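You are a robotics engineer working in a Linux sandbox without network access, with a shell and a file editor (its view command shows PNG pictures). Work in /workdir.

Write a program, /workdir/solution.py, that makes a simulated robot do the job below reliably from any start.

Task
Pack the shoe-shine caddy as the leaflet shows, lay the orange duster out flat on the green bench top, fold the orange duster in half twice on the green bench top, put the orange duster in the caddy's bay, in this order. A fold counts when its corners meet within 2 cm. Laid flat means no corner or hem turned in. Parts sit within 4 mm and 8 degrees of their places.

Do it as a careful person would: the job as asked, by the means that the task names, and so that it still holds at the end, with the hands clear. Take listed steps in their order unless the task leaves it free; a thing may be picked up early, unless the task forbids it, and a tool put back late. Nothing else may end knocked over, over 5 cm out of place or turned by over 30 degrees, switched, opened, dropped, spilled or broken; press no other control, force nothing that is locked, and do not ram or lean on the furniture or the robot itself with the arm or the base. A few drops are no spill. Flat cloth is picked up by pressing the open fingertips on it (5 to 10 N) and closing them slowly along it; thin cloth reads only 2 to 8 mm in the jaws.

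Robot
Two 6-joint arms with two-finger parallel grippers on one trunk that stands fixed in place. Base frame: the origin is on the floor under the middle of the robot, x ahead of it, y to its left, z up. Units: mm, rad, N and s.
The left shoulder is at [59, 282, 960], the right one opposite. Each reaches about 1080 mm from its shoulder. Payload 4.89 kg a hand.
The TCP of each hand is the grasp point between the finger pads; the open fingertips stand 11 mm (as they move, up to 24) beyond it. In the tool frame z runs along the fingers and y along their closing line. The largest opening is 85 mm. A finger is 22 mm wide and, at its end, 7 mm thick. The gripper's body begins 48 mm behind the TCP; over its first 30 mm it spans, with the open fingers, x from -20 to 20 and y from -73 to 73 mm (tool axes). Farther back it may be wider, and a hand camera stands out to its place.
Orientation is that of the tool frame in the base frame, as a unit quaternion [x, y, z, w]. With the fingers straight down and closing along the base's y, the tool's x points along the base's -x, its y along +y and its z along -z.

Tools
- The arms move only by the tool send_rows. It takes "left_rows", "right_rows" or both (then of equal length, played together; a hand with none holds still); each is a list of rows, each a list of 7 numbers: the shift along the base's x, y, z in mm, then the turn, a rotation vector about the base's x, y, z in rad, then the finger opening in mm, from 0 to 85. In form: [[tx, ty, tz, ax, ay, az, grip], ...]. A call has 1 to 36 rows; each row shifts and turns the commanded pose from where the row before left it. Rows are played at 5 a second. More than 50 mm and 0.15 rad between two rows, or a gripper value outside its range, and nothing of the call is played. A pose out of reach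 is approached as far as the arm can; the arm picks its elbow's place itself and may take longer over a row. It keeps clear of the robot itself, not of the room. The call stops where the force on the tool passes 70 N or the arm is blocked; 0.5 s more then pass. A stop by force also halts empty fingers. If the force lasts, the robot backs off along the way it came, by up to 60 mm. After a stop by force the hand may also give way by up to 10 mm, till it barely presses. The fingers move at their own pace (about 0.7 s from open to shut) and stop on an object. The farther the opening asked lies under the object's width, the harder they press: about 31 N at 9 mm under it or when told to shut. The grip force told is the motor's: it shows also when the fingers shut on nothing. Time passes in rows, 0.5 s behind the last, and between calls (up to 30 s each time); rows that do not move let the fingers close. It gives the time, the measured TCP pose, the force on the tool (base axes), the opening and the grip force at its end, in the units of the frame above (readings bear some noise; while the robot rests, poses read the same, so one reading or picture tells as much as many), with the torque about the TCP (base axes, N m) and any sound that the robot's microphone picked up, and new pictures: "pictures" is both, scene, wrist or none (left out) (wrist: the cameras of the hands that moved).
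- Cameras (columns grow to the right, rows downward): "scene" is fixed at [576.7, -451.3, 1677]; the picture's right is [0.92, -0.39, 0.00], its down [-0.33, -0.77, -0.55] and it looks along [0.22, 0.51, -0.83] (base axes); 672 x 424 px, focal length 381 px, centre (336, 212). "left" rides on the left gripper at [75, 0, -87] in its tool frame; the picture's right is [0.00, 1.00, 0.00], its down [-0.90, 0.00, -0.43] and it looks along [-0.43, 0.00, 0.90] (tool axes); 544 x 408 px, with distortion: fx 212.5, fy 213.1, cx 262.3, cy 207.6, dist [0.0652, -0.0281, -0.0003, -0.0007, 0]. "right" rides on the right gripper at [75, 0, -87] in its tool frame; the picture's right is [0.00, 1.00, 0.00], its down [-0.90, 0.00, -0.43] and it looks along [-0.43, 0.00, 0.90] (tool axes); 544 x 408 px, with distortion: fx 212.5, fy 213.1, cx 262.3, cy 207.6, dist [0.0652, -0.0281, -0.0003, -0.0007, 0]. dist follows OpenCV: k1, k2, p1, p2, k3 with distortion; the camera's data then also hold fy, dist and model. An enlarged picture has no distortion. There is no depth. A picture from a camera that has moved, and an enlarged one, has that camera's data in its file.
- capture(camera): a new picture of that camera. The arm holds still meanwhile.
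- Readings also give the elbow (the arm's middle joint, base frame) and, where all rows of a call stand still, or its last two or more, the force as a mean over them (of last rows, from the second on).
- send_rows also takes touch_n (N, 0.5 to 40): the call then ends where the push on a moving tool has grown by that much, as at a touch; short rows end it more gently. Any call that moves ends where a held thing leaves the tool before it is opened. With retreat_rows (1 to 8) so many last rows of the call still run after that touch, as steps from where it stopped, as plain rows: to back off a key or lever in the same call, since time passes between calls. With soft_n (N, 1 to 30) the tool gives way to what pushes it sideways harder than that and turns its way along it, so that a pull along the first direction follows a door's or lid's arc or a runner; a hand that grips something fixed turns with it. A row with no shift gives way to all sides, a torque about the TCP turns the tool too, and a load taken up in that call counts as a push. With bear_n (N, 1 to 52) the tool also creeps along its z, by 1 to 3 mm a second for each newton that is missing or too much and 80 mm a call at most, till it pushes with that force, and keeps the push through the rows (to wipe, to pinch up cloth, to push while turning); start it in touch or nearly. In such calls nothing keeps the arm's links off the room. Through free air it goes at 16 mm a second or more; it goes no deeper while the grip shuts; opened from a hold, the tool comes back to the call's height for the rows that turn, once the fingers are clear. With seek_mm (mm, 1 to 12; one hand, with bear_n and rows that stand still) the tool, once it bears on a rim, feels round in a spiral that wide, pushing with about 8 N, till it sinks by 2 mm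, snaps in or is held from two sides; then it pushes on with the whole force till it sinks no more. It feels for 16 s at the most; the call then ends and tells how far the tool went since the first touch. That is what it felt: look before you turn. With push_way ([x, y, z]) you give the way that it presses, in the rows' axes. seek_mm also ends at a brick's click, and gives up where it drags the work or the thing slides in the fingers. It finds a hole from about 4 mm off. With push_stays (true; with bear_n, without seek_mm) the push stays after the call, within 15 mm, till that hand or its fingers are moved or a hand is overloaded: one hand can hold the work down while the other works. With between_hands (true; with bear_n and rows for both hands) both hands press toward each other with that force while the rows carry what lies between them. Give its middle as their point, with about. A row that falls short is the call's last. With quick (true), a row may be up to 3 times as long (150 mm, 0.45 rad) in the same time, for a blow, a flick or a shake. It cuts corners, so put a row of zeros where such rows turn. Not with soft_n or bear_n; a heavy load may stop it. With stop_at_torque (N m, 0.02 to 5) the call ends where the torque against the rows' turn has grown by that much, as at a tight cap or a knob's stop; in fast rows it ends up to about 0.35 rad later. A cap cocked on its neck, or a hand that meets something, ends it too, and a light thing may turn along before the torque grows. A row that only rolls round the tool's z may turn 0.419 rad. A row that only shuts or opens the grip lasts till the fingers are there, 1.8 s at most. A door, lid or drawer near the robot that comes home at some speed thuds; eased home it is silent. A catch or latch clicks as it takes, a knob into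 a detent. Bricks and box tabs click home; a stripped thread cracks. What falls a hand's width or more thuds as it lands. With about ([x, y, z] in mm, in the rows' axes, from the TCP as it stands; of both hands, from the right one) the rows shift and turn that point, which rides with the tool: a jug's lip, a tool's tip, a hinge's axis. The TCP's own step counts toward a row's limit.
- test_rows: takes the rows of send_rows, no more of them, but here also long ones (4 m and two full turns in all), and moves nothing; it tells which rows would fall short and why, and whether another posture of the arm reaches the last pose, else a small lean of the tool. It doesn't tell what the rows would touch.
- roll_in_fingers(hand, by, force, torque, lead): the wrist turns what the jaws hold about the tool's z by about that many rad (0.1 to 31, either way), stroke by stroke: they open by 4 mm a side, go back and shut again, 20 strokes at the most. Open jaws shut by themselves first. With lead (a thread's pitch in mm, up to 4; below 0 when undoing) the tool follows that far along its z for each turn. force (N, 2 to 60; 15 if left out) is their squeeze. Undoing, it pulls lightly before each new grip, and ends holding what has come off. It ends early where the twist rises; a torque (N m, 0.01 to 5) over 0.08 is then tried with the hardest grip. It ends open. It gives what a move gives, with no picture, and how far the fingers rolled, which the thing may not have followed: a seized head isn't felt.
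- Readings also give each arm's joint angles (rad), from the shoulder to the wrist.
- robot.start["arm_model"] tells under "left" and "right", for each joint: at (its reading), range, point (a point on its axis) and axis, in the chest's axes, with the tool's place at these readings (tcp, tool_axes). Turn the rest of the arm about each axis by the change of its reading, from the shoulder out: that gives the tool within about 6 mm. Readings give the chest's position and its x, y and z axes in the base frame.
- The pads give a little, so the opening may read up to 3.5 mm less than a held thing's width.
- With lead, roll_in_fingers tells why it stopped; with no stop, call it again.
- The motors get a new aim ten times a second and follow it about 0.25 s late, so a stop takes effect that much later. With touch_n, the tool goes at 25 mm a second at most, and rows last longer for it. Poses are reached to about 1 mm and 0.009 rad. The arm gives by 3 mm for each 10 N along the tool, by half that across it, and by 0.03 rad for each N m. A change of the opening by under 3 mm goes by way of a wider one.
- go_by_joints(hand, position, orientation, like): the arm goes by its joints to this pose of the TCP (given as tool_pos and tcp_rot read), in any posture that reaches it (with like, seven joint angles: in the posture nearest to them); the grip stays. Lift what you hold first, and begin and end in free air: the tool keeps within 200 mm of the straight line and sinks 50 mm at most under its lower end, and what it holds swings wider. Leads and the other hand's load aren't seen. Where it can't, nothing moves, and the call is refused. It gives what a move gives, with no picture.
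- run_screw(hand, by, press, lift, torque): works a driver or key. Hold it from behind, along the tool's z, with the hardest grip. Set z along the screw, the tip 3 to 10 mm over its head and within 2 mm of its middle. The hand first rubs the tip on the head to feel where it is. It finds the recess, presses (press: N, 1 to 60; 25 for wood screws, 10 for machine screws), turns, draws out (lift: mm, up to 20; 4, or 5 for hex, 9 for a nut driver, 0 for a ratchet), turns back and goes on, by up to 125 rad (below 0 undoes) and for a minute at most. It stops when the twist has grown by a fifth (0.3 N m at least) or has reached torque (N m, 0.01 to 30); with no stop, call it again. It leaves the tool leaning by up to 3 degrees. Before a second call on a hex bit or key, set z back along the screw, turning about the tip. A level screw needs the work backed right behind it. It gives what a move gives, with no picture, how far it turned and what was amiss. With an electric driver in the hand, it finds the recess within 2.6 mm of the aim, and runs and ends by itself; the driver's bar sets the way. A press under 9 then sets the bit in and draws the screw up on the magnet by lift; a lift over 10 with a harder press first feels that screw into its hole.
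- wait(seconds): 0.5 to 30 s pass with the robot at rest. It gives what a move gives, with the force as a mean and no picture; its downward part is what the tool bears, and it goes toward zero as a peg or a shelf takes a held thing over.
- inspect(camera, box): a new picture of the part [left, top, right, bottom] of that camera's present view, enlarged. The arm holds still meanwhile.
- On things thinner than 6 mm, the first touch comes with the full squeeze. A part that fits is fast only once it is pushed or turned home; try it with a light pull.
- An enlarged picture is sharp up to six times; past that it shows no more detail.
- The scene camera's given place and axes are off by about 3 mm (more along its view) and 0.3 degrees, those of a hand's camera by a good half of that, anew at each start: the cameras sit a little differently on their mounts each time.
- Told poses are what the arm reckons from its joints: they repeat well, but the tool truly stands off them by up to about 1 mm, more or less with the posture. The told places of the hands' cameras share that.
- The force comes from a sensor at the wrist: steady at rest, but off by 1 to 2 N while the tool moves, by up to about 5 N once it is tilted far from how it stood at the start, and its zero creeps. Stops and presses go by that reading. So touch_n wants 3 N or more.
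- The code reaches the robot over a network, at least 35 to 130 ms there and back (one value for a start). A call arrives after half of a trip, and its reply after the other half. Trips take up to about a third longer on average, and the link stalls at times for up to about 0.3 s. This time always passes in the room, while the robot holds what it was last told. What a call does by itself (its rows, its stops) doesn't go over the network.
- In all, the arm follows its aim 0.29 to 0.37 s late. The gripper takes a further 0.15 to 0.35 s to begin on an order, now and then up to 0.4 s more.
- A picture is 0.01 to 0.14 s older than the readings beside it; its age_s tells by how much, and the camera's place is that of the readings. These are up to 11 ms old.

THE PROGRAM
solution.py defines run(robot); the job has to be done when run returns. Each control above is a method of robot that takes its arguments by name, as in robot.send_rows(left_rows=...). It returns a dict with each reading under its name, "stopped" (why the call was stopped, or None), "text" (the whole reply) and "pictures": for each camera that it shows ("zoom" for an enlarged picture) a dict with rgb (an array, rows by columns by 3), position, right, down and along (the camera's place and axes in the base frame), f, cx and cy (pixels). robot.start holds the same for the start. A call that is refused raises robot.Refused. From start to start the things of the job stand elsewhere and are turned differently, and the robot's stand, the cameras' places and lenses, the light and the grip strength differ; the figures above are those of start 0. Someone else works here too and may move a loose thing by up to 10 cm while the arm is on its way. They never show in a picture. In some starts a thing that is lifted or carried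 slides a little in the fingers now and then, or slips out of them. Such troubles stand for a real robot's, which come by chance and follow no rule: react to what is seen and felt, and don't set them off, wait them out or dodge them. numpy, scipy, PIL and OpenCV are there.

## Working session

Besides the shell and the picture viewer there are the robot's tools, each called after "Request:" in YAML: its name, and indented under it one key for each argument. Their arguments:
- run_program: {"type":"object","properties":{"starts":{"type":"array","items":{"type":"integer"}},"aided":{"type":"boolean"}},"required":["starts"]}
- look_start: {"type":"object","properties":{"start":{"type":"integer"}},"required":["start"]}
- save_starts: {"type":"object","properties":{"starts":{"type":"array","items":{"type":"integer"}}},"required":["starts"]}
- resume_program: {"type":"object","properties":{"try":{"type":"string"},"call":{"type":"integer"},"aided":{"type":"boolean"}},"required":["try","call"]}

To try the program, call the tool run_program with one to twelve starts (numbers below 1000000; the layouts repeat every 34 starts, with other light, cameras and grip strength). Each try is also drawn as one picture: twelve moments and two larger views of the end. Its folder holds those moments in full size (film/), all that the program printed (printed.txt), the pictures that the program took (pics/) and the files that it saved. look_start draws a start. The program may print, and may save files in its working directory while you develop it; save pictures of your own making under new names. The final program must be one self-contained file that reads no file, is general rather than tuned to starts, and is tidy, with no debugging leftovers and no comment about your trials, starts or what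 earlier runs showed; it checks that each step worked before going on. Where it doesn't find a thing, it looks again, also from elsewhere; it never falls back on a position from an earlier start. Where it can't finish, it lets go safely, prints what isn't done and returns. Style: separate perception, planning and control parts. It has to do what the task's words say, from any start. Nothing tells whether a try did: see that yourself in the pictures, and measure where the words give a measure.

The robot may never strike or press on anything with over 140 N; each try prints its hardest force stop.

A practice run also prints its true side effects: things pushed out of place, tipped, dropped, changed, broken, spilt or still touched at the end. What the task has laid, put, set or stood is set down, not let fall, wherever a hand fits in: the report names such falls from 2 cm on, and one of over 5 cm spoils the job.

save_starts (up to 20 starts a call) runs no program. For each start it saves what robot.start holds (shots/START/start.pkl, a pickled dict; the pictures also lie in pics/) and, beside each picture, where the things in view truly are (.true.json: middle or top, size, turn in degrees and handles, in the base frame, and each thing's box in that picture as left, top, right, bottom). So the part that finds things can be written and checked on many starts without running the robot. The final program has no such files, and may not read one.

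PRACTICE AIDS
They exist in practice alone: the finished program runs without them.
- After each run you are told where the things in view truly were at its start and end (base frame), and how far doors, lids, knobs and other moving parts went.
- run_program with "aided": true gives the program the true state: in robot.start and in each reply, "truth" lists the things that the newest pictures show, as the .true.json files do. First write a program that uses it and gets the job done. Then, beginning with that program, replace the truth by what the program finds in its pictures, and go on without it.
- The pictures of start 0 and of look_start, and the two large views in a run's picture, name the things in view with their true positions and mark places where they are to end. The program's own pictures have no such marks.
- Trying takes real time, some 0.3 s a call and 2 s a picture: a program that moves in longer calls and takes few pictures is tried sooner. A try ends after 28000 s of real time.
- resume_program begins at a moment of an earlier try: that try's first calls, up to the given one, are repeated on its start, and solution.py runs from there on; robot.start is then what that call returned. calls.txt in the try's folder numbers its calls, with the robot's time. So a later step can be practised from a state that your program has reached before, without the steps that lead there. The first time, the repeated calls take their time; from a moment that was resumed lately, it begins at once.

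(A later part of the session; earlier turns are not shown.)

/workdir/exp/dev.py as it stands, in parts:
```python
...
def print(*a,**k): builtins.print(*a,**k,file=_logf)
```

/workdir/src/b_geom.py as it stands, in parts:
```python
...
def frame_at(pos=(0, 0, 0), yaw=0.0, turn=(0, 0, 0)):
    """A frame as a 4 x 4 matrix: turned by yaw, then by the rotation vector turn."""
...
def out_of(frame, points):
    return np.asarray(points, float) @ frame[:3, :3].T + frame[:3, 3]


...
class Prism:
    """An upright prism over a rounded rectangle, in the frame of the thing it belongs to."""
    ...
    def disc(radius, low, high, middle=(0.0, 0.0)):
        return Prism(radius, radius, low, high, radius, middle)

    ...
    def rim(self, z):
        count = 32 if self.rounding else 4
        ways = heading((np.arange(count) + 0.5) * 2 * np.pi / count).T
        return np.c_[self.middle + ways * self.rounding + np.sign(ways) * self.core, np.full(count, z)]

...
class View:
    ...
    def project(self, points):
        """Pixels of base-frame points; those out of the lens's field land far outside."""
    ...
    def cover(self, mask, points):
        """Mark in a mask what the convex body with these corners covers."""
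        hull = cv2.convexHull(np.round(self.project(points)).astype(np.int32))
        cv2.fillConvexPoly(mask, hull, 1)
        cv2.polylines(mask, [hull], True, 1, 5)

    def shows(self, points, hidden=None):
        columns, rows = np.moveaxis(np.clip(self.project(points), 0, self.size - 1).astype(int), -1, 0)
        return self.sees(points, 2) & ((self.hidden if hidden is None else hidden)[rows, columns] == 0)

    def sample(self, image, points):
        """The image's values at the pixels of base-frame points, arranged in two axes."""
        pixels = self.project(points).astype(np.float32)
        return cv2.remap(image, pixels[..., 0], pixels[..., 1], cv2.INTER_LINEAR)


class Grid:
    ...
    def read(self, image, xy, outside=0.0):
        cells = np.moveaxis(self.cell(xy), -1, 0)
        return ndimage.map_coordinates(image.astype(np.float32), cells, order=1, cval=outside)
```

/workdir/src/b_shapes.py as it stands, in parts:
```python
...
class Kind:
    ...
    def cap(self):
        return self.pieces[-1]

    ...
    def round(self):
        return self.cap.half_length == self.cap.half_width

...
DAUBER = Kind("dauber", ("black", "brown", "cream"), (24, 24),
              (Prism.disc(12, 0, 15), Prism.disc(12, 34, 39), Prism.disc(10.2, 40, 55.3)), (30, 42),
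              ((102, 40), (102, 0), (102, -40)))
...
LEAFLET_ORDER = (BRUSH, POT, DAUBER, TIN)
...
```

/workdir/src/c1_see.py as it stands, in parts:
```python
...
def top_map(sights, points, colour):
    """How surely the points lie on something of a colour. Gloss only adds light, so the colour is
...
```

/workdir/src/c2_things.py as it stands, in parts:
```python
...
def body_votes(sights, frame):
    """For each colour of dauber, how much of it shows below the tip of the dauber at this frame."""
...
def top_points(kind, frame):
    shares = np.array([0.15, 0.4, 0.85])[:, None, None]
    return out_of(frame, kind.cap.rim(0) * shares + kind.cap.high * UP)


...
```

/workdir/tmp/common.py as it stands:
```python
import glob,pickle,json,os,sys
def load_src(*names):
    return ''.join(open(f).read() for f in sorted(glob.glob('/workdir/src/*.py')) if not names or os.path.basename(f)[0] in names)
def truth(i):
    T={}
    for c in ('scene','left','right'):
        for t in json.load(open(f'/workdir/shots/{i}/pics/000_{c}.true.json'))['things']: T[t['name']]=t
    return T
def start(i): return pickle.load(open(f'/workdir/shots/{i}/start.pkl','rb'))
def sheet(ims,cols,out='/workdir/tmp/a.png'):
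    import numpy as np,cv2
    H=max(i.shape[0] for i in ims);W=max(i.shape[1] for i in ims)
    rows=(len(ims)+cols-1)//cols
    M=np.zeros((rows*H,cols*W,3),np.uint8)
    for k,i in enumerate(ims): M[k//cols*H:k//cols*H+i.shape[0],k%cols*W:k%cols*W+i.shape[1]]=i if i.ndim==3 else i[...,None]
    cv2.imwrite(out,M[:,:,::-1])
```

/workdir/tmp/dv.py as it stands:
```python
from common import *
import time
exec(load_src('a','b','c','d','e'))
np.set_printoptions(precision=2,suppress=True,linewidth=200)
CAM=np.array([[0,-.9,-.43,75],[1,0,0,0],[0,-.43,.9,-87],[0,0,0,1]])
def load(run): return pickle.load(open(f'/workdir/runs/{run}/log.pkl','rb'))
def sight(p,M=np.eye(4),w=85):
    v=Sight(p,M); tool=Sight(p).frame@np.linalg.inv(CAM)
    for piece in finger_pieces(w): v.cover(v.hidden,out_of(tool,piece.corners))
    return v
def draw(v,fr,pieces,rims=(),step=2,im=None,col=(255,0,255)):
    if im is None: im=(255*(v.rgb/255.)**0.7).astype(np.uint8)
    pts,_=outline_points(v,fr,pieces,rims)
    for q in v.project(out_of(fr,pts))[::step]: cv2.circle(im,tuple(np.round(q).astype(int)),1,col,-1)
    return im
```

Request:
run_program:
  starts: [0,1,2,4,6,8,11,17]
  aided: true

```text
start 0: the program ran to its end; ended at 813 s after 498 calls; force stops 0; side effects: none; picture: runs/017_start0/film.png
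truly, at the start (base frame, mm): black wax tin middle [823.0, -332.0, 753.0], turned -115.0 degrees; brown wax tin middle [1027.0, -99.0, 753.0], turned -137.0 degrees; cream wax tin middle [790.0, -181.0, 753.0], turned 71.0 degrees; black dauber middle [660.0, -64.0, 768.0], turned -72.0 degrees; brown dauber middle [950.0, -296.0, 768.0], turned 159.0 degrees; cream dauber middle [759.0, -250.0, 768.0], turned 91.0 degrees; blue cream pot middle [651.0, -170.0, 763.0], turned 173.0 degrees; red cream pot middle [992.0, -215.0, 763.0], turned -117.0 degrees; black buffing brush middle [867.0, -148.0, 758.0], turned -107.0 degrees; brown buffing brush middle [742.0, -83.0, 758.0], turned 31.0 degrees; orange duster middle [845.0, 373.0, 761.0], its own corners [[934.0, 401.0, 745.0], [909.0, 325.0, 742.0], [880.0, 336.0, 767.0], [758.0, 459.0, 742.0]], 26% lying open; green bench top top [980.0, 200.0, 740.0], turned -90.0 degrees; caddy's bay top [752.0, 90.0, 752.0], turned -90.0 degrees; shoe-shine caddy middle [845.0, 90.0, 758.0], turned -90.0 degrees
truly, at the end (base frame, mm): black wax tin middle [823.0, -332.0, 753.0], turned -115.0 degrees; brown wax tin middle [1027.0, -99.0, 753.0], turned -137.0 degrees; cream wax tin middle [790.0, -181.0, 753.0], turned 71.0 degrees; black dauber middle [946.0, 130.0, 780.0], turned -42.0 degrees; brown dauber middle [947.0, 91.0, 780.0], turned 159.0 degrees; cream dauber middle [759.0, -250.0, 768.0], turned 91.0 degrees; blue cream pot middle [947.0, 177.0, 775.0], turned 173.0 degrees; red cream pot middle [947.0, 5.0, 775.0], turned -117.0 degrees; black buffing brush middle [1001.0, 146.0, 770.0], turned 90.0 degrees; brown buffing brush middle [1000.0, 35.0, 770.0], turned -90.0 degrees; orange duster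 middle [845.0, 373.0, 761.0], its own corners [[934.0, 401.0, 745.0], [909.0, 325.0, 742.0], [880.0, 336.0, 767.0], [758.0, 459.0, 742.0]], 26% lying open; green bench top top [980.0, 200.0, 740.0], turned -90.0 degrees; caddy's bay top [751.0, 90.0, 752.0], turned -90.0 degrees; shoe-shine caddy middle [844.0, 90.0, 758.0], turned -90.0 degrees; leaflet middle [1197.0, 92.0, 873.0], turned -92.0 degrees

start 1: the program ran to its end; ended at 3 s after 1 calls; force stops 0; side effects: none; picture: runs/017_start1/film.png
truly, at the start (base frame, mm): black wax tin middle [677.0, -275.0, 753.0], turned 169.0 degrees; brown wax tin middle [339.0, -584.0, 753.0], turned 58.0 degrees; cream wax tin middle [659.0, -384.0, 753.0], turned 124.0 degrees; black dauber middle [540.0, -263.0, 768.0], turned -1.0 degrees; brown dauber middle [447.0, -262.0, 768.0], turned -107.0 degrees; cream dauber middle [614.0, -275.0, 768.0], turned 22.0 degrees; blue cream pot middle [555.0, -454.0, 763.0], turned -143.0 degrees; red cream pot middle [333.0, -419.0, 763.0], turned -132.0 degrees; black buffing brush middle [359.0, -297.0, 758.0], turned 46.0 degrees; brown buffing brush middle [423.0, -402.0, 758.0], turned 7.0 degrees; orange duster middle [448.0, 146.0, 758.0], its own corners [[555.0, 169.0, 784.0], [494.0, 78.0, 742.0], [459.0, 98.0, 761.0], [400.0, 259.0, 747.0]], 30% lying open; green bench top top [630.0, 0.0, 740.0], turned -90.0 degrees; caddy's bay top [402.0, -110.0, 752.0], turned -90.0 degrees; shoe-shine caddy middle [495.0, -110.0, 758.0], turned -90.0 degrees; leaflet middle [841.0, -80.0, 873.0], turned -87.0 degrees
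truly, at the end (base frame, mm): black wax tin middle [677.0, -275.0, 753.0], turned 169.0 degrees; brown wax tin middle [339.0, -584.0, 753.0], turned 58.0 degrees; cream wax tin middle [659.0, -384.0, 753.0], turned 124.0 degrees; black dauber middle [540.0, -263.0, 768.0], turned -1.0 degrees; brown dauber middle [447.0, -262.0, 768.0], turned -107.0 degrees; cream dauber middle [614.0, -275.0, 768.0], turned 22.0 degrees; blue cream pot middle [555.0, -454.0, 763.0], turned -143.0 degrees; red cream pot middle [333.0, -419.0, 763.0], turned -132.0 degrees; black buffing brush middle [359.0, -297.0, 758.0], turned 46.0 degrees; brown buffing brush middle [423.0, -402.0, 758.0], turned 7.0 degrees; orange duster middle [448.0, 146.0, 758.0], its own corners [[555.0, 169.0, 784.0], [494.0, 78.0, 742.0], [459.0, 98.0, 761.0], [400.0, 259.0, 747.0]], 30% lying open; green bench top top [630.0, 0.0, 740.0], turned -90.0 degrees; caddy's bay top [402.0, -110.0, 752.0], turned -90.0 degrees; shoe-shine caddy middle [495.0, -110.0, 758.0], turned -90.0 degrees; leaflet middle [841.0, -80.0, 873.0], turned -87.0 degrees

start 2: the program ran to its end; ended at 3 s after 1 calls; force stops 0; side effects: none; picture: runs/017_start2/film.png
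truly, at the start (base frame, mm): black wax tin middle [794.0, -361.0, 753.0], turned -137.0 degrees; brown wax tin middle [656.0, -253.0, 753.0], turned -10.0 degrees; cream wax tin middle [1048.0, -280.0, 753.0], turned -107.0 degrees; black dauber middle [892.0, -260.0, 768.0], turned 122.0 degrees; brown dauber middle [695.0, -320.0, 768.0], turned 143.0 degrees; cream dauber middle [676.0, -435.0, 768.0], turned 160.0 degrees; blue cream pot middle [750.0, -489.0, 763.0], turned -116.0 degrees; red cream pot middle [625.0, -330.0, 763.0], turned 87.0 degrees; black buffing brush middle [774.0, -265.0, 758.0], turned 3.0 degrees; brown buffing brush middle [920.0, -412.0, 758.0], turned 37.0 degrees; orange duster middle [789.0, 240.0, 755.0], its own corners [[868.0, 308.0, 745.0], [863.0, 229.0, 741.0], [800.0, 120.0, 774.0], [672.0, 299.0, 745.0]], 37% lying open; green bench top top [930.0, 100.0, 740.0], turned -90.0 degrees; caddy's bay top [702.0, -10.0, 752.0], turned -90.0 degrees; shoe-shine caddy middle [795.0, -10.0, 758.0], turned -90.0 degrees
truly, at the end (base frame, mm): black wax tin middle [794.0, -361.0, 753.0], turned -137.0 degrees; brown wax tin middle [656.0, -253.0, 753.0], turned -10.0 degrees; cream wax tin middle [1048.0, -280.0, 753.0], turned -107.0 degrees; black dauber middle [892.0, -260.0, 768.0], turned 122.0 degrees; brown dauber middle [695.0, -320.0, 768.0], turned 143.0 degrees; cream dauber middle [676.0, -435.0, 768.0], turned 160.0 degrees; blue cream pot middle [750.0, -489.0, 763.0], turned -116.0 degrees; red cream pot middle [625.0, -330.0, 763.0], turned 87.0 degrees; black buffing brush middle [774.0, -265.0, 758.0], turned 3.0 degrees; brown buffing brush middle [920.0, -412.0, 758.0], turned 37.0 degrees; orange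 duster middle [789.0, 240.0, 755.0], its own corners [[868.0, 308.0, 745.0], [863.0, 229.0, 741.0], [800.0, 120.0, 774.0], [672.0, 299.0, 745.0]], 37% lying open; green bench top top [930.0, 100.0, 740.0], turned -90.0 degrees; caddy's bay top [702.0, -10.0, 752.0], turned -90.0 degrees

start 4: the program ran to its end; ended at 5 s after 3 calls; force stops 0; side effects: none; picture: runs/017_start4/film.png
truly, at the start (base frame, mm): black wax tin middle [537.0, -234.0, 753.0], turned -76.0 degrees; brown wax tin middle [432.0, -182.0, 753.0], turned -95.0 degrees; cream wax tin middle [706.0, -188.0, 753.0], turned -79.0 degrees; black dauber middle [473.0, -276.0, 768.0], turned 114.0 degrees; brown dauber middle [429.0, -257.0, 768.0], turned 0.0 degrees; cream dauber middle [871.0, -229.0, 768.0], turned 145.0 degrees; blue cream pot middle [538.0, -308.0, 763.0], turned 33.0 degrees; red cream pot middle [456.0, -363.0, 763.0], turned -6.0 degrees; black buffing brush middle [798.0, -309.0, 758.0], turned -176.0 degrees; brown buffing brush middle [572.0, -427.0, 758.0], turned 36.0 degrees; orange duster middle [626.0, 339.0, 758.0], its own corners [[654.0, 450.0, 741.0], [696.0, 309.0, 748.0], [659.0, 290.0, 766.0], [533.0, 413.0, 746.0]], 30% lying open; green bench top top [730.0, 100.0, 740.0], turned -90.0 degrees; caddy's bay top [502.0, -10.0, 752.0], turned -90.0 degrees; shoe-shine caddy middle [595.0, -10.0, 758.0], turned -90.0 degrees
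truly, at the end (base frame, mm): black wax tin middle [537.0, -234.0, 753.0], turned -76.0 degrees; brown wax tin middle [432.0, -182.0, 753.0], turned -95.0 degrees; cream wax tin middle [706.0, -188.0, 753.0], turned -79.0 degrees; black dauber middle [473.0, -276.0, 768.0], turned 114.0 degrees; brown dauber middle [429.0, -257.0, 768.0], turned 0.0 degrees; cream dauber middle [871.0, -229.0, 768.0], turned 145.0 degrees; blue cream pot middle [538.0, -308.0, 763.0], turned 33.0 degrees; red cream pot middle [456.0, -363.0, 763.0], turned -6.0 degrees; black buffing brush middle [798.0, -309.0, 758.0], turned -176.0 degrees; brown buffing brush middle [572.0, -427.0, 758.0], turned 36.0 degrees; orange duster middle [626.0, 339.0, 758.0], its own corners [[654.0, 450.0, 741.0], [696.0, 309.0, 748.0], [659.0, 290.0, 766.0], [533.0, 413.0, 746.0]], 30% lying open; green bench top top [730.0, 100.0, 740.0], turned -90.0 degrees; caddy's bay top [502.0, -10.0, 752.0], turned -90.0 degrees

start 6: the program ran to its end; ended at 245 s after 105 calls; force stops 0; side effects: none; picture: runs/017_start6/film.png
truly, at the start (base frame, mm): black wax tin middle [541.0, -407.0, 753.0], turned 0.0 degrees; brown wax tin middle [321.0, -197.0, 753.0], turned -96.0 degrees; cream wax tin middle [453.0, -200.0, 753.0], turned 91.0 degrees; black dauber middle [378.0, -348.0, 768.0], turned -117.0 degrees; brown dauber middle [462.0, -143.0, 768.0], turned 77.0 degrees; cream dauber middle [436.0, -319.0, 768.0], turned -95.0 degrees; red cream pot middle [378.0, -288.0, 763.0], turned 116.0 degrees; black buffing brush middle [673.0, -194.0, 758.0], turned -9.0 degrees; brown buffing brush middle [601.0, -296.0, 758.0], turned 10.0 degrees; orange duster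 middle [396.0, 398.0, 759.0], its own corners [[453.0, 488.0, 749.0], [436.0, 341.0, 742.0], [419.0, 346.0, 741.0], [330.0, 493.0, 741.0]], 26% lying open; green bench top top [580.0, 150.0, 740.0], turned -90.0 degrees; caddy's bay top [352.0, 40.0, 752.0], turned -90.0 degrees; leaflet middle [798.0, 157.0, 873.0], turned -91.0 degrees; shoe-shine caddy middle [445.0, 40.0, 758.0], turned -90.0 degrees
truly, at the end (base frame, mm): black wax tin middle [541.0, -407.0, 753.0], turned 0.0 degrees; brown wax tin middle [321.0, -197.0, 753.0], turned -96.0 degrees; cream wax tin middle [453.0, -200.0, 753.0], turned 91.0 degrees; black dauber middle [378.0, -348.0, 768.0], turned -117.0 degrees; brown dauber middle [462.0, -143.0, 768.0], turned 77.0 degrees; cream dauber middle [436.0, -319.0, 768.0], turned -95.0 degrees; blue cream pot middle [248.0, -230.0, 763.0], turned 117.0 degrees; red cream pot middle [378.0, -288.0, 763.0], turned 116.0 degrees; black buffing brush middle [601.0, 93.0, 770.0], turned -90.0 degrees; brown buffing brush middle [600.0, -16.0, 770.0], turned 90.0 degrees; orange duster middle [396.0, 398.0, 759.0], its own corners [[453.0, 488.0, 749.0], [436.0, 341.0, 742.0], [419.0, 346.0, 741.0], [330.0, 493.0, 741.0]], 26% lying open; green bench top top [580.0, 150.0, 740.0], turned -90.0 degrees; caddy's bay top [352.0, 39.0, 752.0], turned -90.0 degrees; shoe-shine caddy middle [445.0, 39.0, 758.0], turned -90.0 degrees; leaflet middle [798.0, 157.0, 873.0], turned -91.0 degrees

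start 8: the program ran to its end; ended at 262 s after 121 calls; force stops 0; side effects: none; picture: runs/017_start8/film.png
truly, at the start (base frame, mm): black wax tin middle [776.0, -398.0, 753.0], turned 130.0 degrees; brown wax tin middle [1068.0, -220.0, 753.0], turned 126.0 degrees; cream wax tin middle [631.0, -255.0, 753.0], turned -160.0 degrees; black dauber middle [618.0, -105.0, 768.0], turned -41.0 degrees; brown dauber middle [743.0, -280.0, 768.0], turned 25.0 degrees; cream dauber middle [958.0, -237.0, 768.0], turned 36.0 degrees; blue cream pot middle [773.0, -74.0, 763.0], turned -70.0 degrees; red cream pot middle [877.0, -139.0, 763.0], turned -129.0 degrees; black buffing brush middle [960.0, -100.0, 758.0], turned 104.0 degrees; brown buffing brush middle [811.0, -223.0, 758.0], turned -3.0 degrees; orange duster middle [687.0, 423.0, 758.0], its own corners [[787.0, 430.0, 748.0], [737.0, 367.0, 743.0], [607.0, 328.0, 741.0], [645.0, 536.0, 746.0]], 34% lying open; green bench top top [930.0, 200.0, 740.0], turned -90.0 degrees; caddy's bay top [702.0, 90.0, 752.0], turned -90.0 degrees; shoe-shine caddy middle [795.0, 90.0, 758.0], turned -90.0 degrees
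truly, at the end (base frame, mm): black wax tin middle [776.0, -398.0, 753.0], turned 130.0 degrees; brown wax tin middle [1068.0, -220.0, 753.0], turned 126.0 degrees; cream wax tin middle [631.0, -255.0, 753.0], turned -160.0 degrees; black dauber middle [618.0, -105.0, 768.0], turned -41.0 degrees; brown dauber middle [743.0, -280.0, 768.0], turned 25.0 degrees; cream dauber middle [958.0, -237.0, 768.0], turned 36.0 degrees; blue cream pot middle [898.0, 177.0, 775.0], turned -70.0 degrees; red cream pot middle [898.0, 4.0, 775.0], turned -130.0 degrees; black buffing brush middle [951.0, 146.0, 770.0], turned 90.0 degrees; brown buffing brush middle [951.0, 35.0, 770.0], turned -90.0 degrees; orange duster middle [687.0, 423.0, 758.0], its own corners [[787.0, 430.0, 748.0], [737.0, 367.0, 743.0], [607.0, 328.0, 741.0], [645.0, 536.0, 746.0]], 34% lying open; green bench top top [930.0, 200.0, 740.0], turned -90.0 degrees; caddy's bay top [702.0, 90.0, 752.0], turned -90.0 degrees; shoe-shine caddy middle [795.0, 90.0, 758.0], turned -90.0 degrees

start 11: the program ran to its end; ended at 2 s after 1 calls; force stops 0; side effects: none; picture: runs/017_start11/film.png
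truly, at the start (base frame, mm): black wax tin middle [813.0, -287.0, 753.0], turned 88.0 degrees; brown wax tin middle [756.0, -409.0, 753.0], turned 71.0 degrees; cream wax tin middle [889.0, -453.0, 753.0], turned 163.0 degrees; black dauber middle [678.0, -552.0, 768.0], turned 163.0 degrees; brown dauber middle [677.0, -342.0, 768.0], turned -52.0 degrees; cream dauber middle [713.0, -487.0, 768.0], turned 85.0 degrees; blue cream pot middle [837.0, -375.0, 763.0], turned -173.0 degrees; red cream pot middle [761.0, -508.0, 763.0], turned 84.0 degrees; black buffing brush middle [949.0, -285.0, 758.0], turned 31.0 degrees; brown buffing brush middle [1066.0, -384.0, 758.0], turned 42.0 degrees; orange duster middle [775.0, 155.0, 757.0], its own corners [[875.0, 199.0, 761.0], [830.0, 110.0, 745.0], [753.0, 41.0, 746.0], [697.0, 244.0, 748.0]], 33% lying open; green bench top top [980.0, 0.0, 740.0], turned -90.0 degrees; caddy's bay top [752.0, -110.0, 752.0], turned -90.0 degrees
truly, at the end (base frame, mm): black wax tin middle [813.0, -287.0, 753.0], turned 88.0 degrees; brown wax tin middle [756.0, -409.0, 753.0], turned 71.0 degrees; cream wax tin middle [889.0, -453.0, 753.0], turned 163.0 degrees; black dauber middle [678.0, -552.0, 768.0], turned 163.0 degrees; brown dauber middle [677.0, -342.0, 768.0], turned -52.0 degrees; cream dauber middle [713.0, -487.0, 768.0], turned 85.0 degrees; blue cream pot middle [837.0, -375.0, 763.0], turned -173.0 degrees; red cream pot middle [761.0, -508.0, 763.0], turned 84.0 degrees; black buffing brush middle [949.0, -285.0, 758.0], turned 31.0 degrees; brown buffing brush middle [1066.0, -384.0, 758.0], turned 42.0 degrees; orange duster middle [775.0, 155.0, 757.0], its own corners [[875.0, 199.0, 761.0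], [830.0, 110.0, 745.0], [753.0, 41.0, 746.0], [697.0, 244.0, 748.0]], 33% lying open; green bench top top [980.0, 0.0, 740.0], turned -90.0 degrees; caddy's bay top [752.0, -110.0, 752.0], turned -90.0 degrees

start 17: the program ran to its end; ended at 721 s after 428 calls; force stops 0; side effects: none; picture: runs/017_start17/film.png
truly, at the start (base frame, mm): black wax tin middle [788.0, -189.0, 753.0], turned -91.0 degrees; brown wax tin middle [492.0, -172.0, 753.0], turned -100.0 degrees; cream wax tin middle [705.0, -433.0, 753.0], turned -45.0 degrees; black dauber middle [604.0, -352.0, 768.0], turned 59.0 degrees; brown dauber middle [745.0, -245.0, 768.0], turned -77.0 degrees; cream dauber middle [588.0, -115.0, 768.0], turned 63.0 degrees; blue cream pot middle [563.0, -262.0, 763.0], turned -155.0 degrees; red cream pot middle [525.0, -343.0, 763.0], turned 104.0 degrees; black buffing brush middle [691.0, -193.0, 758.0], turned 89.0 degrees; brown buffing brush middle [814.0, -319.0, 758.0], turned 42.0 degrees; orange duster middle [651.0, 388.0, 758.0], its own corners [[688.0, 499.0, 741.0], [722.0, 341.0, 742.0], [685.0, 342.0, 741.0], [564.0, 459.0, 741.0]], 27% lying open; green bench top top [780.0, 150.0, 740.0], turned -90.0 degrees; caddy's bay top [552.0, 40.0, 752.0], turned -90.0 degrees; shoe-shine caddy middle [645.0, 40.0, 758.0], turned -90.0 degrees
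truly, at the end (base frame, mm): black wax tin middle [788.0, -189.0, 753.0], turned -91.0 degrees; brown wax tin middle [492.0, -172.0, 753.0], turned -100.0 degrees; cream wax tin middle [705.0, -433.0, 753.0], turned -45.0 degrees; black dauber middle [747.0, 79.0, 780.0], turned 59.0 degrees; brown dauber middle [747.0, 39.0, 780.0], turned -77.0 degrees; cream dauber middle [588.0, -115.0, 768.0], turned 63.0 degrees; blue cream pot middle [748.0, 127.0, 775.0], turned -154.0 degrees; red cream pot middle [748.0, -46.0, 775.0], turned 104.0 degrees; black buffing brush middle [802.0, 95.0, 770.0], turned 90.0 degrees; brown buffing brush middle [802.0, -15.0, 770.0], turned 90.0 degrees; orange duster middle [651.0, 388.0, 758.0], its own corners [[688.0, 499.0, 741.0], [722.0, 341.0, 742.0], [685.0, 342.0, 741.0], [564.0, 459.0, 741.0]], 27% lying open; green bench top top [780.0, 150.0, 740.0], turned -90.0 degrees; caddy's bay top [552.0, 40.0, 752.0], turned -90.0 degrees; leaflet middle [988.0, -15.0, 873.0], turned -80.0 degrees; shoe-shine caddy middle [645.0, 40.0, 758.0], turned -90.0 degrees
```

```bash
cd /workdir && for s in 1 2 4 11; do tail -2 runs/017_start$s/dev.txt | head -1; done; for s in 0 6 8 17; do echo "== $s"; grep -v "^\[.*\(gripped\|caddy \w* \w* \w* *found 0.[89]\)" runs/017_start$s/dev.txt | sed 's/buffing //; s/cream pot/pot/; s/np.float64//g; s/array//g; s/; the commanded pose is now the measured one//; s/stopped in row [0-9]* (\w* hand)/STOP/; s/  */ /g' | uniq | cut -c1-170 | awk '!/survey/ || n++<4' | head -48; done
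```

```text
GAVE UP no clear way for the right hand
GAVE UP no clear way for the right hand
GAVE UP no clear way for the right hand
GAVE UP no clear way for the right hand
== 0
bench err [-5. -5.] caddy err [ 2.7 -0.7] leaflet [(([1108.5, 95. ]), (-2.2), (216.1313164316845))] None
mount [0.7 0.3 5.7] caddy err [1.6 0.4]
[15 23.6] survey black brush ['black buffing brush', 'brown buffing brush', 'blue pot', 'red cream pot', 'black dauber', 'brown dauber', 'cream dauber', 'black wax tin', 
[44 79.2] surveyed black brush [('creber', None)]
[47 96.0] pick black brush right pitch 0.25 grip 14 yaw 1.27 open 52.0 found 0.87 moved [0. 1.5] err [0.9 0.5] -0.5
black brush: the fingers met something on the way down; looking again
[50 101.6] survey black brush ['black buffing brush', 'cream dauber']
[73 130.4] surveyed black brush [('creber', None)]
[76 145.9] pick black brush right pitch 0.25 grip 14 yaw 1.26 open 52.0 found 0.88 moved [0.1 1.3] err [1.6 0.5] -0.2
[81 156.8] held black brush found 0.95 yaw -0.00 tip 0.00 foot shift [ 0.7 0.6 -1.8] tilt 0.6 true (([-1.6, 0.4, -0.5]), 0)
[112 200.2] pick black brush left pitch 0.8 grip 19 yaw -0.00 open 52.0 found 0.92 moved [-1.7 -0.3] err [ 0.5 -0.5] 0.1
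[118 211.7] held black brush found 0.92 yaw -1.62 tip -0.12 foot shift [ 0.1 -1.3 2.5] tilt 2.8 true (([-0.1, -0. , -0. ]), 7)
 call 121 send_rows left hand out of reach, approached as far as the arm can: row 1 (row 1: joint 3 at its end (1 is at the shoulder); short by 4.0 mm and 0.017 rad)
[122 217.7] down black brush [-1.8 0.6 9.6] [0.7, -1.7, 0.2] [-0.01, -0.05, 0.14] STOP: 
 call 123 send_rows left hand out of reach, approached as far as the arm can: row 3 (row 3: joint 3 at its end (1 is at the shoulder); short by 0.0 mm and 0.0 rad)|the le
[123 228.8] seek black brush [-1.3 1.6 -1.7] [0.4, -1.3, -0.4] [-0.06, 0.0, 0.14] 
[125 231.9] left black brush true in caddy [0. 1.] foot 752.0 tilt 0 caddy [844.0, 90.0] -90.0
[154 281.1] pick brown brush left pitch -0.62 grip 19 yaw -2.60 open 52.0 found 0.84 moved [-0.7 -0.4] err [ 1.3 -0.4] -1.2
[161 299.7] held brown brush found 1.00 yaw 1.50 tip -0.25 foot shift [-0.4 0.4 0.1] tilt 0.1 true (([-0.5, 0.7, 0.3]), 14)
 call 165 send_rows left hand out of reach, approached as far as the arm can: row 7 (row 7: joint 3 at its end (1 is at the shoulder); short by 3.0 mm and 0.0 rad)
[165 306.3] down brown brush [-0.2 0.6 7.4] [-1.0, -0.4, 4.0] [-0.13, 0.02, 0.11] 
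 call 166 send_rows left hand out of reach, approached as far as the arm can: row 3 (row 3: joint 3 at its end (1 is at the shoulder); short by 0.0 mm and 0.0 rad)|the le
[166 310.3] seek brown brush [ 0.1 -1.5 -0.5] [-1.6, -0.4, -0.5] [-0.01, 0.11, 0.36] 
[168 313.8] left brown brush true in caddy [-1. 0.] foot 752.0 tilt 0 caddy [844.0, 90.0] -90.0
[197 364.2] pick blue pot left pitch 0.25 grip 22 yaw -0.00 open 58.0 found 0.85 moved [-2.5 0.5] err [-0.9 0.4] 
[203 375.9] held blue pot found 0.81 yaw 0.00 tip 0.00 foot shift [ 0.8 -0.2 -0.1] tilt 1.0 true (([1.8, 0.2, 0. ]), 0)
[205 380.4] down blue pot [ 0.1 0.1 -0.3] [0.1, -0.8, 1.9] [0.09, -0.05, 0.06] 
[207 383.5] left blue pot true in caddy [1. 1.] foot 752.0 tilt 0 caddy [844.0, 90.0] -90.0
[237 426.6] pick red pot right pitch 0.45 grip 33 yaw 0.79 open 58.0 found 0.85 moved [0.6 0.6] err [ 1.3 -0.2] 
[243 436.1] held red pot found 0.81 yaw 0.79 tip 0.00 foot shift [ 0.9 0.5 -0.8] tilt 1.1 true (([-0.2, 0.2, -0.5]), 0)
[247 442.9] down red pot [-0.1 0.4 -0.3] [1.0, 0.5, 3.7] [-0.11, 0.3, 0.02] 
[249 445.9] left red pot true in caddy [1. 1.] foot 752.0 tilt 0 caddy [844.0, 90.0] -90.0
[278 492.4] pick brown dauber right pitch 0.62 grip 42 yaw 0.52 open 43.599999999999994 found 0.91 moved [0.6 0.3] err [2. 0.2] 
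[285 504.4] held brown dauber found 0.80 yaw 0.52 tip 0.00 foot shift [-0.9 -0.8 -0.5] tilt 0.7 true (([-1.3, -1.1, 0.2]), 0)
[288 510.1] down brown dauber [-0.2 -0.1 -0.6] [1.6, 0.2, 3.5] [-0.06, 0.34, 0.07] 
[290 513.2] left brown dauber true in caddy [1. 1.] foot 752.0 tilt 0 caddy [844.0, 90.0] -90.0
[318 560.6] pick black dauber left pitch 0.25 grip 30 yaw -1.57 open 46.0 found 0.92 moved [-0.6 -0.4] err [0.2 0.3] 
[325 572.8] held black dauber found 0.87 yaw -1.05 tip 0.00 foot shift [ 0.6 -1.1 -0.8] tilt 1.3 true (([-0.3, 0.2, 0.4]), 0)
[327 577.3] down black dauber [-0. -0.6 -1. ] [-0.3, -1.1, 1.7] [0.16, 0.02, 0.07] 
[329 580.4] left black dauber true in caddy [0. 0.] foot 752.0 tilt 0 caddy [844.0, 90.0] -90.0
cream dauber: not to be seen; looking again
cream dauber: not to be seen; looking again
cream dauber: not to be seen; looking again
cream dauber: not to be seen; looking again
cream dauber: not to be seen; looking again
cream dauber: not to be seen; looking again
cream dauber: not to be seen; looking again
GAVE UP the cream dauber is not in its place
== 6
bench err [-5. 1.] caddy err [-1.5 1.7] leaflet [(([707., 165.]), (-1.6), (216.0844706904799))] [798.0, 157.0, 873.0]
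mount [-0.5 -0.6 3.4] caddy err [-0. -0.3]
[15 23.9] survey black brush ['black buffing brush', 'brown buffing brush', 'blue pot', 'red cream pot', 'black dauber', 'brown dauber', 'cream dauber', 'black wax tin', 
[44 106.9] surveyed black brush [('blaber', None), ('creber', None)]
[47 122.3] pick black brush right pitch 0.0 grip 14 yaw -0.15 open 52.0 found 0.79 moved [-0. 0.7] err [-0.1 -0.8] 0.3
[54 135.8] caddy black brush found 0.77 moved [-0.7 -1. ] yaw -0.01
[55 135.8] held black brush found 0.97 yaw -1.57 tip 0.00 foot shift [-0.3 -1.4 0.6] tilt 0.9 true (([-0.6, -1.3, 0.5]), 0)
[59 142.8] down black brush [-0.7 -0.6 0.2] [-0.6, -0.6, 4.4] [-0.02, 0.06, -0.02] 
[61 146.3] left black brush true in caddy [-1. 0.] foot 752.0 tilt 0 caddy [445.0, 40.0] -90.0
[64 150.8] survey brown brush ['black dauber', 'cream dauber']
[87 182.5] surveyed brown brush [('blaber', None), ('creber', None)]
[90 197.8] pick brown brush right pitch 0.0 grip 14 yaw 0.17 open 52.0 found 0.74 moved [-2.4 -0.3] err [-2. -1.5] 0.1
[95 208.9] caddy brown brush found 0.77 moved [0.7 0. ] yaw -0.14
[96 208.9] held brown brush found 0.95 yaw 1.58 tip 0.00 foot shift [-0.5 2.4 0.5] tilt 1.1 true (([-0.5, 3.6, -0.5]), 1)
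[100 214.8] down brown brush [ 0.5 0. 11.4] [0.0, -0.1, -0.7] [0.04, 0.07, -0.01] STOP:
 call 101 send_rows the right tool went since the first touch: [-3.1, -1.4, 0.1]|STOP: it sank and bears again, or is held from two sides
[101 223.6] seek brown brush [-2.6 -1.4 0.9] [0.4, 0.5, 0.5] [-0.1, -0.03, 0.01] 
[103 226.5] left brown brush true in caddy [-2. 0.] foot 752.0 tilt 0 caddy [445.0, 39.0] -90.0
blue pot: no clear way for the right hand; looking again
GAVE UP the blue pot is not in its place
real 374.9537527561188
== 8
bench err [1. 3.] caddy err [6. 3.5] leaflet [(([1076.5, 115. ]), (-1.9), (216.1314899042384))] None
mount [-1.9 -0.5 -1.4] caddy err [1.9 0.4]
[15 23.7] survey brown brush ['black buffing brush', 'brown buffing brush', 'blue pot', 'red cream pot', 'black dauber', 'brown dauber', 'cream dauber', 'black wax tin', 
[44 86.4] surveyed brown brush []
[46 96.6] pick brown brush left pitch 0.8 grip 14 yaw -0.06 open 52.0 found 0.82 moved [-2.4 -0.5] err [-0.9 -0.4] -0.0
[54 110.2] held brown brush found 0.89 yaw -1.58 tip -0.03 foot shift [ 0.2 -3. -0.6] tilt 0.4 true (([ 0.3, -1. , -0. ]), 2)
[56 114.7] down brown brush [ 0. -0.4 4.6] [0.3, 0.5, -2.1] [-0.13, 0.03, -0.08] STOP: 
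 call 57 send_rows the left tool went since the first touch: [-1.0, -0.1, -9.6]|STOP: it sank and bears again, or is held from two sides
[57 120.4] seek brown brush [-0.9 -0.6 -5.5] [0.9, -0.6, -0.9] [-0.06, 0.07, -0.11] 
[59 123.5] left brown brush true in caddy [-1. 0.] foot 752.0 tilt 0 caddy [795.0, 90.0] -90.0
[66 139.7] pick black brush left pitch -0.8 grip 19 yaw 1.81 open 52.0 found 0.78 moved [-2.8 1.5] err [-0.4 0.7] -0.2
[72 150.2] held black brush found 0.87 yaw 1.57 tip 0.00 foot shift [ 0.2 0.5 -0.8] tilt 0.2 true (([-0.2, -1. , -0.2]), 0)
[74 154.5] down black brush [-0.1 0.9 6.4] [-0.1, -0.4, -1.9] [0.01, -0.01, -0.04] STOP: 
 call 75 send_rows the left tool went since the first touch: [-2.4, 4.0, -5.9]|STOP: it sank and bears again, or is held from two sides
[75 160.8] seek black brush [-2.4 4.1 -0.1] [0.2, -0.7, -0.8] [-0.11, 0.05, -0.09] 
[77 164.1] left black brush true in caddy [-1. 1.] foot 752.0 tilt 0 caddy [795.0, 90.0] -90.0
[84 188.7] pick blue pot left pitch 0.0 grip 33 yaw 0.79 open 58.0 found 0.76 moved [-2.4 -0.3] err [-0.2 -0.3] 
[92 201.8] held blue pot found 0.85 yaw 0.78 tip 0.00 foot shift [-0.3 -0.5 -0.3] tilt 0.2 true (([1. , 0.5, 0.3]), 0)
[94 206.4] down blue pot [-0.1 0.1 -0.4] [-0.8, 0.1, 3.5] [0.05, -0.03, 0.02] 
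[96 209.5] left blue pot true in caddy [1. 1.] foot 752.0 tilt 0 caddy [795.0, 90.0] -90.0
[102 220.3] pick red pot right pitch 0.25 grip 33 yaw 0.52 open 58.0 found 0.93 moved [-1.6 0.3] err [ 0.9 -0. ] 
[108 229.6] held red pot found 0.84 yaw 0.52 tip 0.00 foot shift [ 0.8 0. -1.3] tilt 0.8 true (([-0.2, -0.5, -0.2]), 0)
[110 234.2] down red pot [ 0.6 -0.2 -0.8] [-0.6, 0.8, 0.4] [-0.13, -0.04, -0.02] 
[112 237.3] left red pot true in caddy [1. 0.] foot 752.0 tilt 0 caddy [795.0, 90.0] -90.0
brown dauber: no clear way for the right hand; looking again
GAVE UP the brown dauber is not in its place
real 345.7322995662689
== 17
bench err [-1. 1.] caddy err [ 3.7 -0.2] leaflet [(([905., -33.]), (10.4), (216.58981164229385))] [988.0, -15.0, 873.0]
mount [-0.3 -2.2 0.1] caddy err [-0.9 -1.2]
[15 23.4] survey black brush ['black buffing brush', 'brown buffing brush', 'blue pot', 'red cream pot', 'black dauber', 'brown dauber', 'cream dauber', 'black wax tin', 
[44 106.2] surveyed black brush [('creber', None)]
[47 120.7] pick black brush right pitch 0.25 grip 19 yaw 1.57 open 52.0 found 0.78 moved [-1.1 0.2] err [-1.1 -1.1] 0.3
[55 134.0] held black brush found 0.76 yaw 1.57 tip 0.00 foot shift [-1. 0.4 -2.1] tilt 0.3 true (([-0.3, 1. , -1. ]), 0)
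[58 139.7] down black brush [ 0.1 -0.2 -1.3] [-0.1, -0.4, 0.7] [0.02, 0.0, -0.01] 
[60 142.6] left black brush true in caddy [0. 0.] foot 752.0 tilt 0 caddy [645.0, 40.0] -90.0
[63 146.6] survey brown brush ['cream dauber']
[86 174.8] surveyed brown brush [('creber', None)]
[89 186.6] pick brown brush right pitch 0.0 grip 14 yaw 0.74 open 52.0 found 0.75 moved [-1.2 -1.1] err [-2.6 -2.1] 0.1
[95 196.8] held brown brush found 0.83 yaw 1.57 tip 0.00 foot shift [-0.5 2.4 0.9] tilt 1.0 true (([-0.3, 3.6, -0.3]), 0)
[97 201.7] down brown brush [ 0.4 -0.2 1.2] [0.0, 0.0, 0.6] [0.03, -0.02, 0.02] STOP:
[99 204.5] left brown brush true in caddy [0. 0.] foot 752.0 tilt 0 caddy [645.0, 40.0] -90.0
[128 257.7] pick blue pot right pitch 0.0 grip 22 yaw 0.00 open 58.0 found 0.79 moved [-1.3 0.7] err [-3. -0.8] 
[136 270.7] held blue pot found 0.85 yaw 0.01 tip 0.00 foot shift [-0.6 -0.4 -1.2] tilt 0.2 true (([ 2.2, 0. , -0.5]), 1)
[140 277.6] down blue pot [-0. 0.7 -0.1] [-2.3, -0.4, 3.4] [0.05, 0.2, 0.01] 
[142 281.0] left blue pot true in caddy [1. 1.] foot 752.0 tilt 0 caddy [645.0, 40.0] -90.0
[171 321.9] pick red pot right pitch 0.0 grip 22 yaw 0.26 open 58.0 found 0.88 moved [-1.4 -0.8] err [-2.8 -1.5] 
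[178 334.0] held red pot found 0.90 yaw 0.26 tip 0.00 foot shift [ 1.2 0.2 -0.6] tilt 0.4 true (([3.2, 1.1, 0.1]), 0)
[180 338.6] down red pot [-0.3 -0.1 -0.7] [0.6, -0.1, 3.1] [-0.01, 0.19, 0.0] 
[182 341.4] left red pot true in caddy [1. 0.] foot 752.0 tilt 0 caddy [645.0, 40.0] -90.0
[211 402.6] pick black dauber right pitch 0.0 grip 42 yaw 1.83 open 43.599999999999994 found 0.87 moved [-0.2 -0.3] err [-1.7 -1.7] 
[217 413.6] held black dauber found 0.81 yaw 1.83 tip 0.00 foot shift [-0.5 0.4 -1.5] tilt 0.5 true (([ 0.9, 0.4, -0.3]), 1)
[219 418.2] down black dauber [-0. 0.2 -1.3] [0.5, -0.5, 0.6] [0.06, 0.07, 0.0] 
[221 421.2] left black dauber true in caddy [ 0. -1.] foot 752.0 tilt 0 caddy [645.0, 40.0] -90.0
[250 476.7] pick brown dauber right pitch 0.0 grip 30 yaw 1.31 open 46.0 found 0.88 moved [ 0.1 -0.1] err [-1.2 -1.3] 
[256 486.8] held brown dauber found 0.90 yaw 1.31 tip 0.00 foot shift [-0.7 0.6 -0.8] tilt 0.9 true (([ 0.7, 1.6, -0.2]), 0)
[258 491.4] down brown dauber [-0. -0.3 -0.5] [1.1, -0.2, 2.5] [0.07, 0.09, 0.02] 
[260 494.4] left brown dauber true in caddy [ 0. -1.] foot 752.0 tilt 0 caddy [645.0, 40.0] -90.0
cream dauber: not to be seen; looking again
cream dauber: not to be seen; looking again
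cream dauber: not to be seen; looking again
cream dauber: not to be seen; looking again
cream dauber: not to be seen; looking again
cream dauber: not to be seen; looking again
cream dauber: not to be seen; looking again
GAVE UP the cream dauber is not in its place
real 844.1383066177368
```

```bash
cd /workdir/tmp; cat > p12.py <<'E'
exec(open('dv.py').read())
ims=[]
for run in ('017_start0','017_start6','017_start17'):
    LL=load(run); T={}
    for n,c,p,t in LL:
        if n<45: T.update({x['name']:x for x in t})
    S=[sight(p) for n,c,p,t in LL if 16<n<27 and c=='zoom']
    for col in DAUBER.colours:
        fr=frame_at([*T[col+' dauber']['centre'][:2],740]); pts=top_points(DAUBER,fr)
        print(run,col,round(float(np.nanmean(top_map(S,pts,'wood'))),2),{k:round(v,2) for k,v in body_votes(S,fr).items()})
        for v in S:
            if v.shows(pts).all():
                print('      top',v.sample(v.tones,pts).mean((0,1)))
                if col!='brown':
                    q=v.project(out_of(fr,[0,0,30])).astype(int); c=np.pad(v.rgb,((45,45),(45,45),(0,0)))[q[1]:q[1]+90,q[0]:q[0]+90]; ims.append(cv2.resize(c,(135,135)))
sheet(ims,9)
E
python3 p12.py
```

```text
017_start0 black 0.78 {'black': np.float64(0.07), 'brown': np.float64(0.0), 'cream': np.float64(0.0)}
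      top [ 0.51  0.28 -0.06]
017_start0 brown 0.72 {'black': np.float64(0.0), 'brown': np.float64(0.79), 'cream': np.float64(0.0)}
      top [ 0.3   0.33 -0.13]
      top [ 0.43  0.29 -0.1 ]
      top [ 0.44  0.3  -0.09]
      top [ 0.37  0.3  -0.12]
017_start0 cream 0.81 {'black': np.float64(0.02), 'brown': np.float64(0.13), 'cream': np.float64(0.01)}
      top [ 0.45  0.3  -0.08]
      top [ 0.41  0.29 -0.08]
017_start6 black 0.71 {'black': np.float64(0.35), 'brown': np.float64(0.0), 'cream': np.float64(0.0)}
      top [ 0.34  0.3  -0.12]
      top [ 0.45  0.3  -0.11]
017_start6 brown 0.76 {'black': np.float64(0.02), 'brown': np.float64(0.74), 'cream': np.float64(0.0)}
      top [ 0.46  0.28 -0.08]
      top [ 0.56  0.28 -0.07]
      top [ 0.48  0.3  -0.1 ]
017_start6 cream 0.75 {'black': np.float64(0.03), 'brown': np.float64(0.17), 'cream': np.float64(0.26)}
      top [ 0.42  0.29 -0.1 ]
      top [ 0.53  0.29 -0.09]
      top [ 0.41  0.31 -0.13]
017_start17 black 0.77 {'black': np.float64(0.36), 'brown': np.float64(0.02), 'cream': np.float64(0.0)}
      top [ 0.42  0.3  -0.1 ]
      top [ 0.4   0.29 -0.1 ]
      top [ 0.4   0.29 -0.11]
017_start17 brown 0.77 {'black': np.float64(0.0), 'brown': np.float64(0.78), 'cream': np.float64(0.0)}
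      top [ 0.39  0.31 -0.12]
      top [ 0.49  0.27 -0.08]
      top [ 0.49  0.29 -0.08]
      top [ 0.51  0.3  -0.09]
017_start17 cream 0.76 {'black': np.float64(0.05), 'brown': np.float64(0.35), 'cream': np.float64(0.19)}
      top [ 0.51  0.28 -0.06]
      top [ 0.56  0.27 -0.05]
```

View /workdir/tmp/a.png

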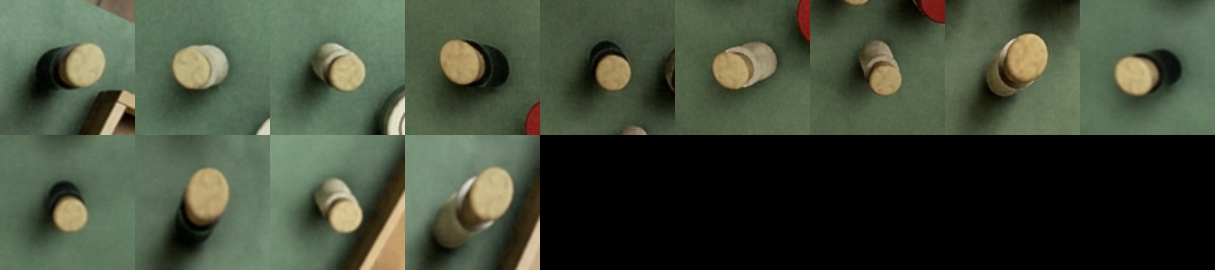

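```bash
cd /workdir/tmp; cat > p13.py <<'E'
exec(open('dv.py').read())
D={}
for run in ('017_start0','017_start6','017_start17','017_start8','014_start4'):
    for n,c,p,t in load(run):
        if c!='zoom' or not 14<n<46: continue
        v=sight(p)
        for x in t:
            k=[k for k in LEAFLET_ORDER if k.name in x['name']]
            if not k: continue
            k=k[0]; fr=frame_at([*x['centre'][:2],740],np.radians(x['yaw']))
            pts=top_points(k,fr)
            if v.shows(pts).all(): D.setdefault((x['name'],'top'),[]).append(np.median(v.sample(v.tones,pts),(0,1)))
            if k is DAUBER:
                pts=out_of(fr,np.array([Prism.disc(6, 0, 0).rim(z)[::4] for z in range(6, 36, 4)])); h=v.hidden.copy(); v.cover(h,out_of(fr,k.cap.corners)); s=v.shows(pts,h)
                if s.sum()>12: D.setdefault((x['name'],'side'),[]).append(np.median(v.sample(v.tones,pts)[s],0))
for k in sorted(D):
    a=np.array(D[k]); print(k,len(a),*[np.percentile(a[:,i],[0,10,50,90,100]) for i in range(3)])
E
python3 p13.py
```

```text
('black buffing brush', 'top') 24 [-1.24 -1.11 -0.97 -0.73 -0.5 ] [0.21 0.23 0.25 0.29 0.3 ] [0.12 0.17 0.2  0.23 0.23]
('black dauber', 'side') 4 [-2.08 -2.   -1.74 -1.67 -1.66] [0.02 0.02 0.03 0.04 0.05] [-0.06 -0.05 -0.01  0.05  0.07]
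('black dauber', 'top') 12 [0.42 0.43 0.49 0.57 0.58] [0.27 0.28 0.3  0.32 0.32] [-0.12 -0.11 -0.1  -0.05 -0.05]
('black wax tin', 'top') 20 [-1.28 -1.19 -1.05 -0.79 -0.27] [0.22 0.24 0.27 0.31 0.33] [0.08 0.11 0.16 0.22 0.24]
('blue cream pot', 'top') 16 [-0.4  -0.31 -0.16  0.28  0.3 ] [-0.17 -0.15 -0.09  0.07  0.08] [0.47 0.48 0.67 0.74 0.74]
('brown buffing brush', 'top') 20 [-0.74 -0.52 -0.42 -0.12  0.13] [0.6  0.7  0.82 0.85 0.86] [-0.51 -0.46 -0.38 -0.13 -0.03]
('brown dauber', 'side') 18 [-1.57 -1.48 -1.07 -0.82 -0.67] [0.52 0.6  0.75 0.84 0.85] [-0.6  -0.56 -0.49 -0.26 -0.21]
('brown dauber', 'top') 22 [0.33 0.43 0.48 0.59 0.6 ] [0.28 0.28 0.29 0.31 0.33] [-0.13 -0.11 -0.09 -0.07 -0.06]
('brown wax tin', 'top') 17 [-0.66 -0.54 -0.38  0.15  0.52] [0.37 0.57 0.8  0.83 0.83] [-0.45 -0.41 -0.34 -0.    0.15]
('cream dauber', 'side') 15 [-0.45 -0.18  0.35  0.55  0.67] [0.22 0.22 0.24 0.25 0.26] [-0.15 -0.11  0.01  0.07  0.08]
('cream dauber', 'top') 21 [0.34 0.42 0.48 0.58 0.59] [0.27 0.28 0.3  0.33 0.34] [-0.12 -0.11 -0.1  -0.06 -0.06]
('cream wax tin', 'top') 22 [0.58 0.63 0.73 0.84 0.88] [0.2  0.21 0.23 0.25 0.26] [0.07 0.1  0.13 0.16 0.17]
('red cream pot', 'top') 18 [-0.63 -0.57 -0.47 -0.22 -0.02] [0.95 1.05 1.37 1.45 1.51] [0.1  0.12 0.15 0.19 0.21]
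```

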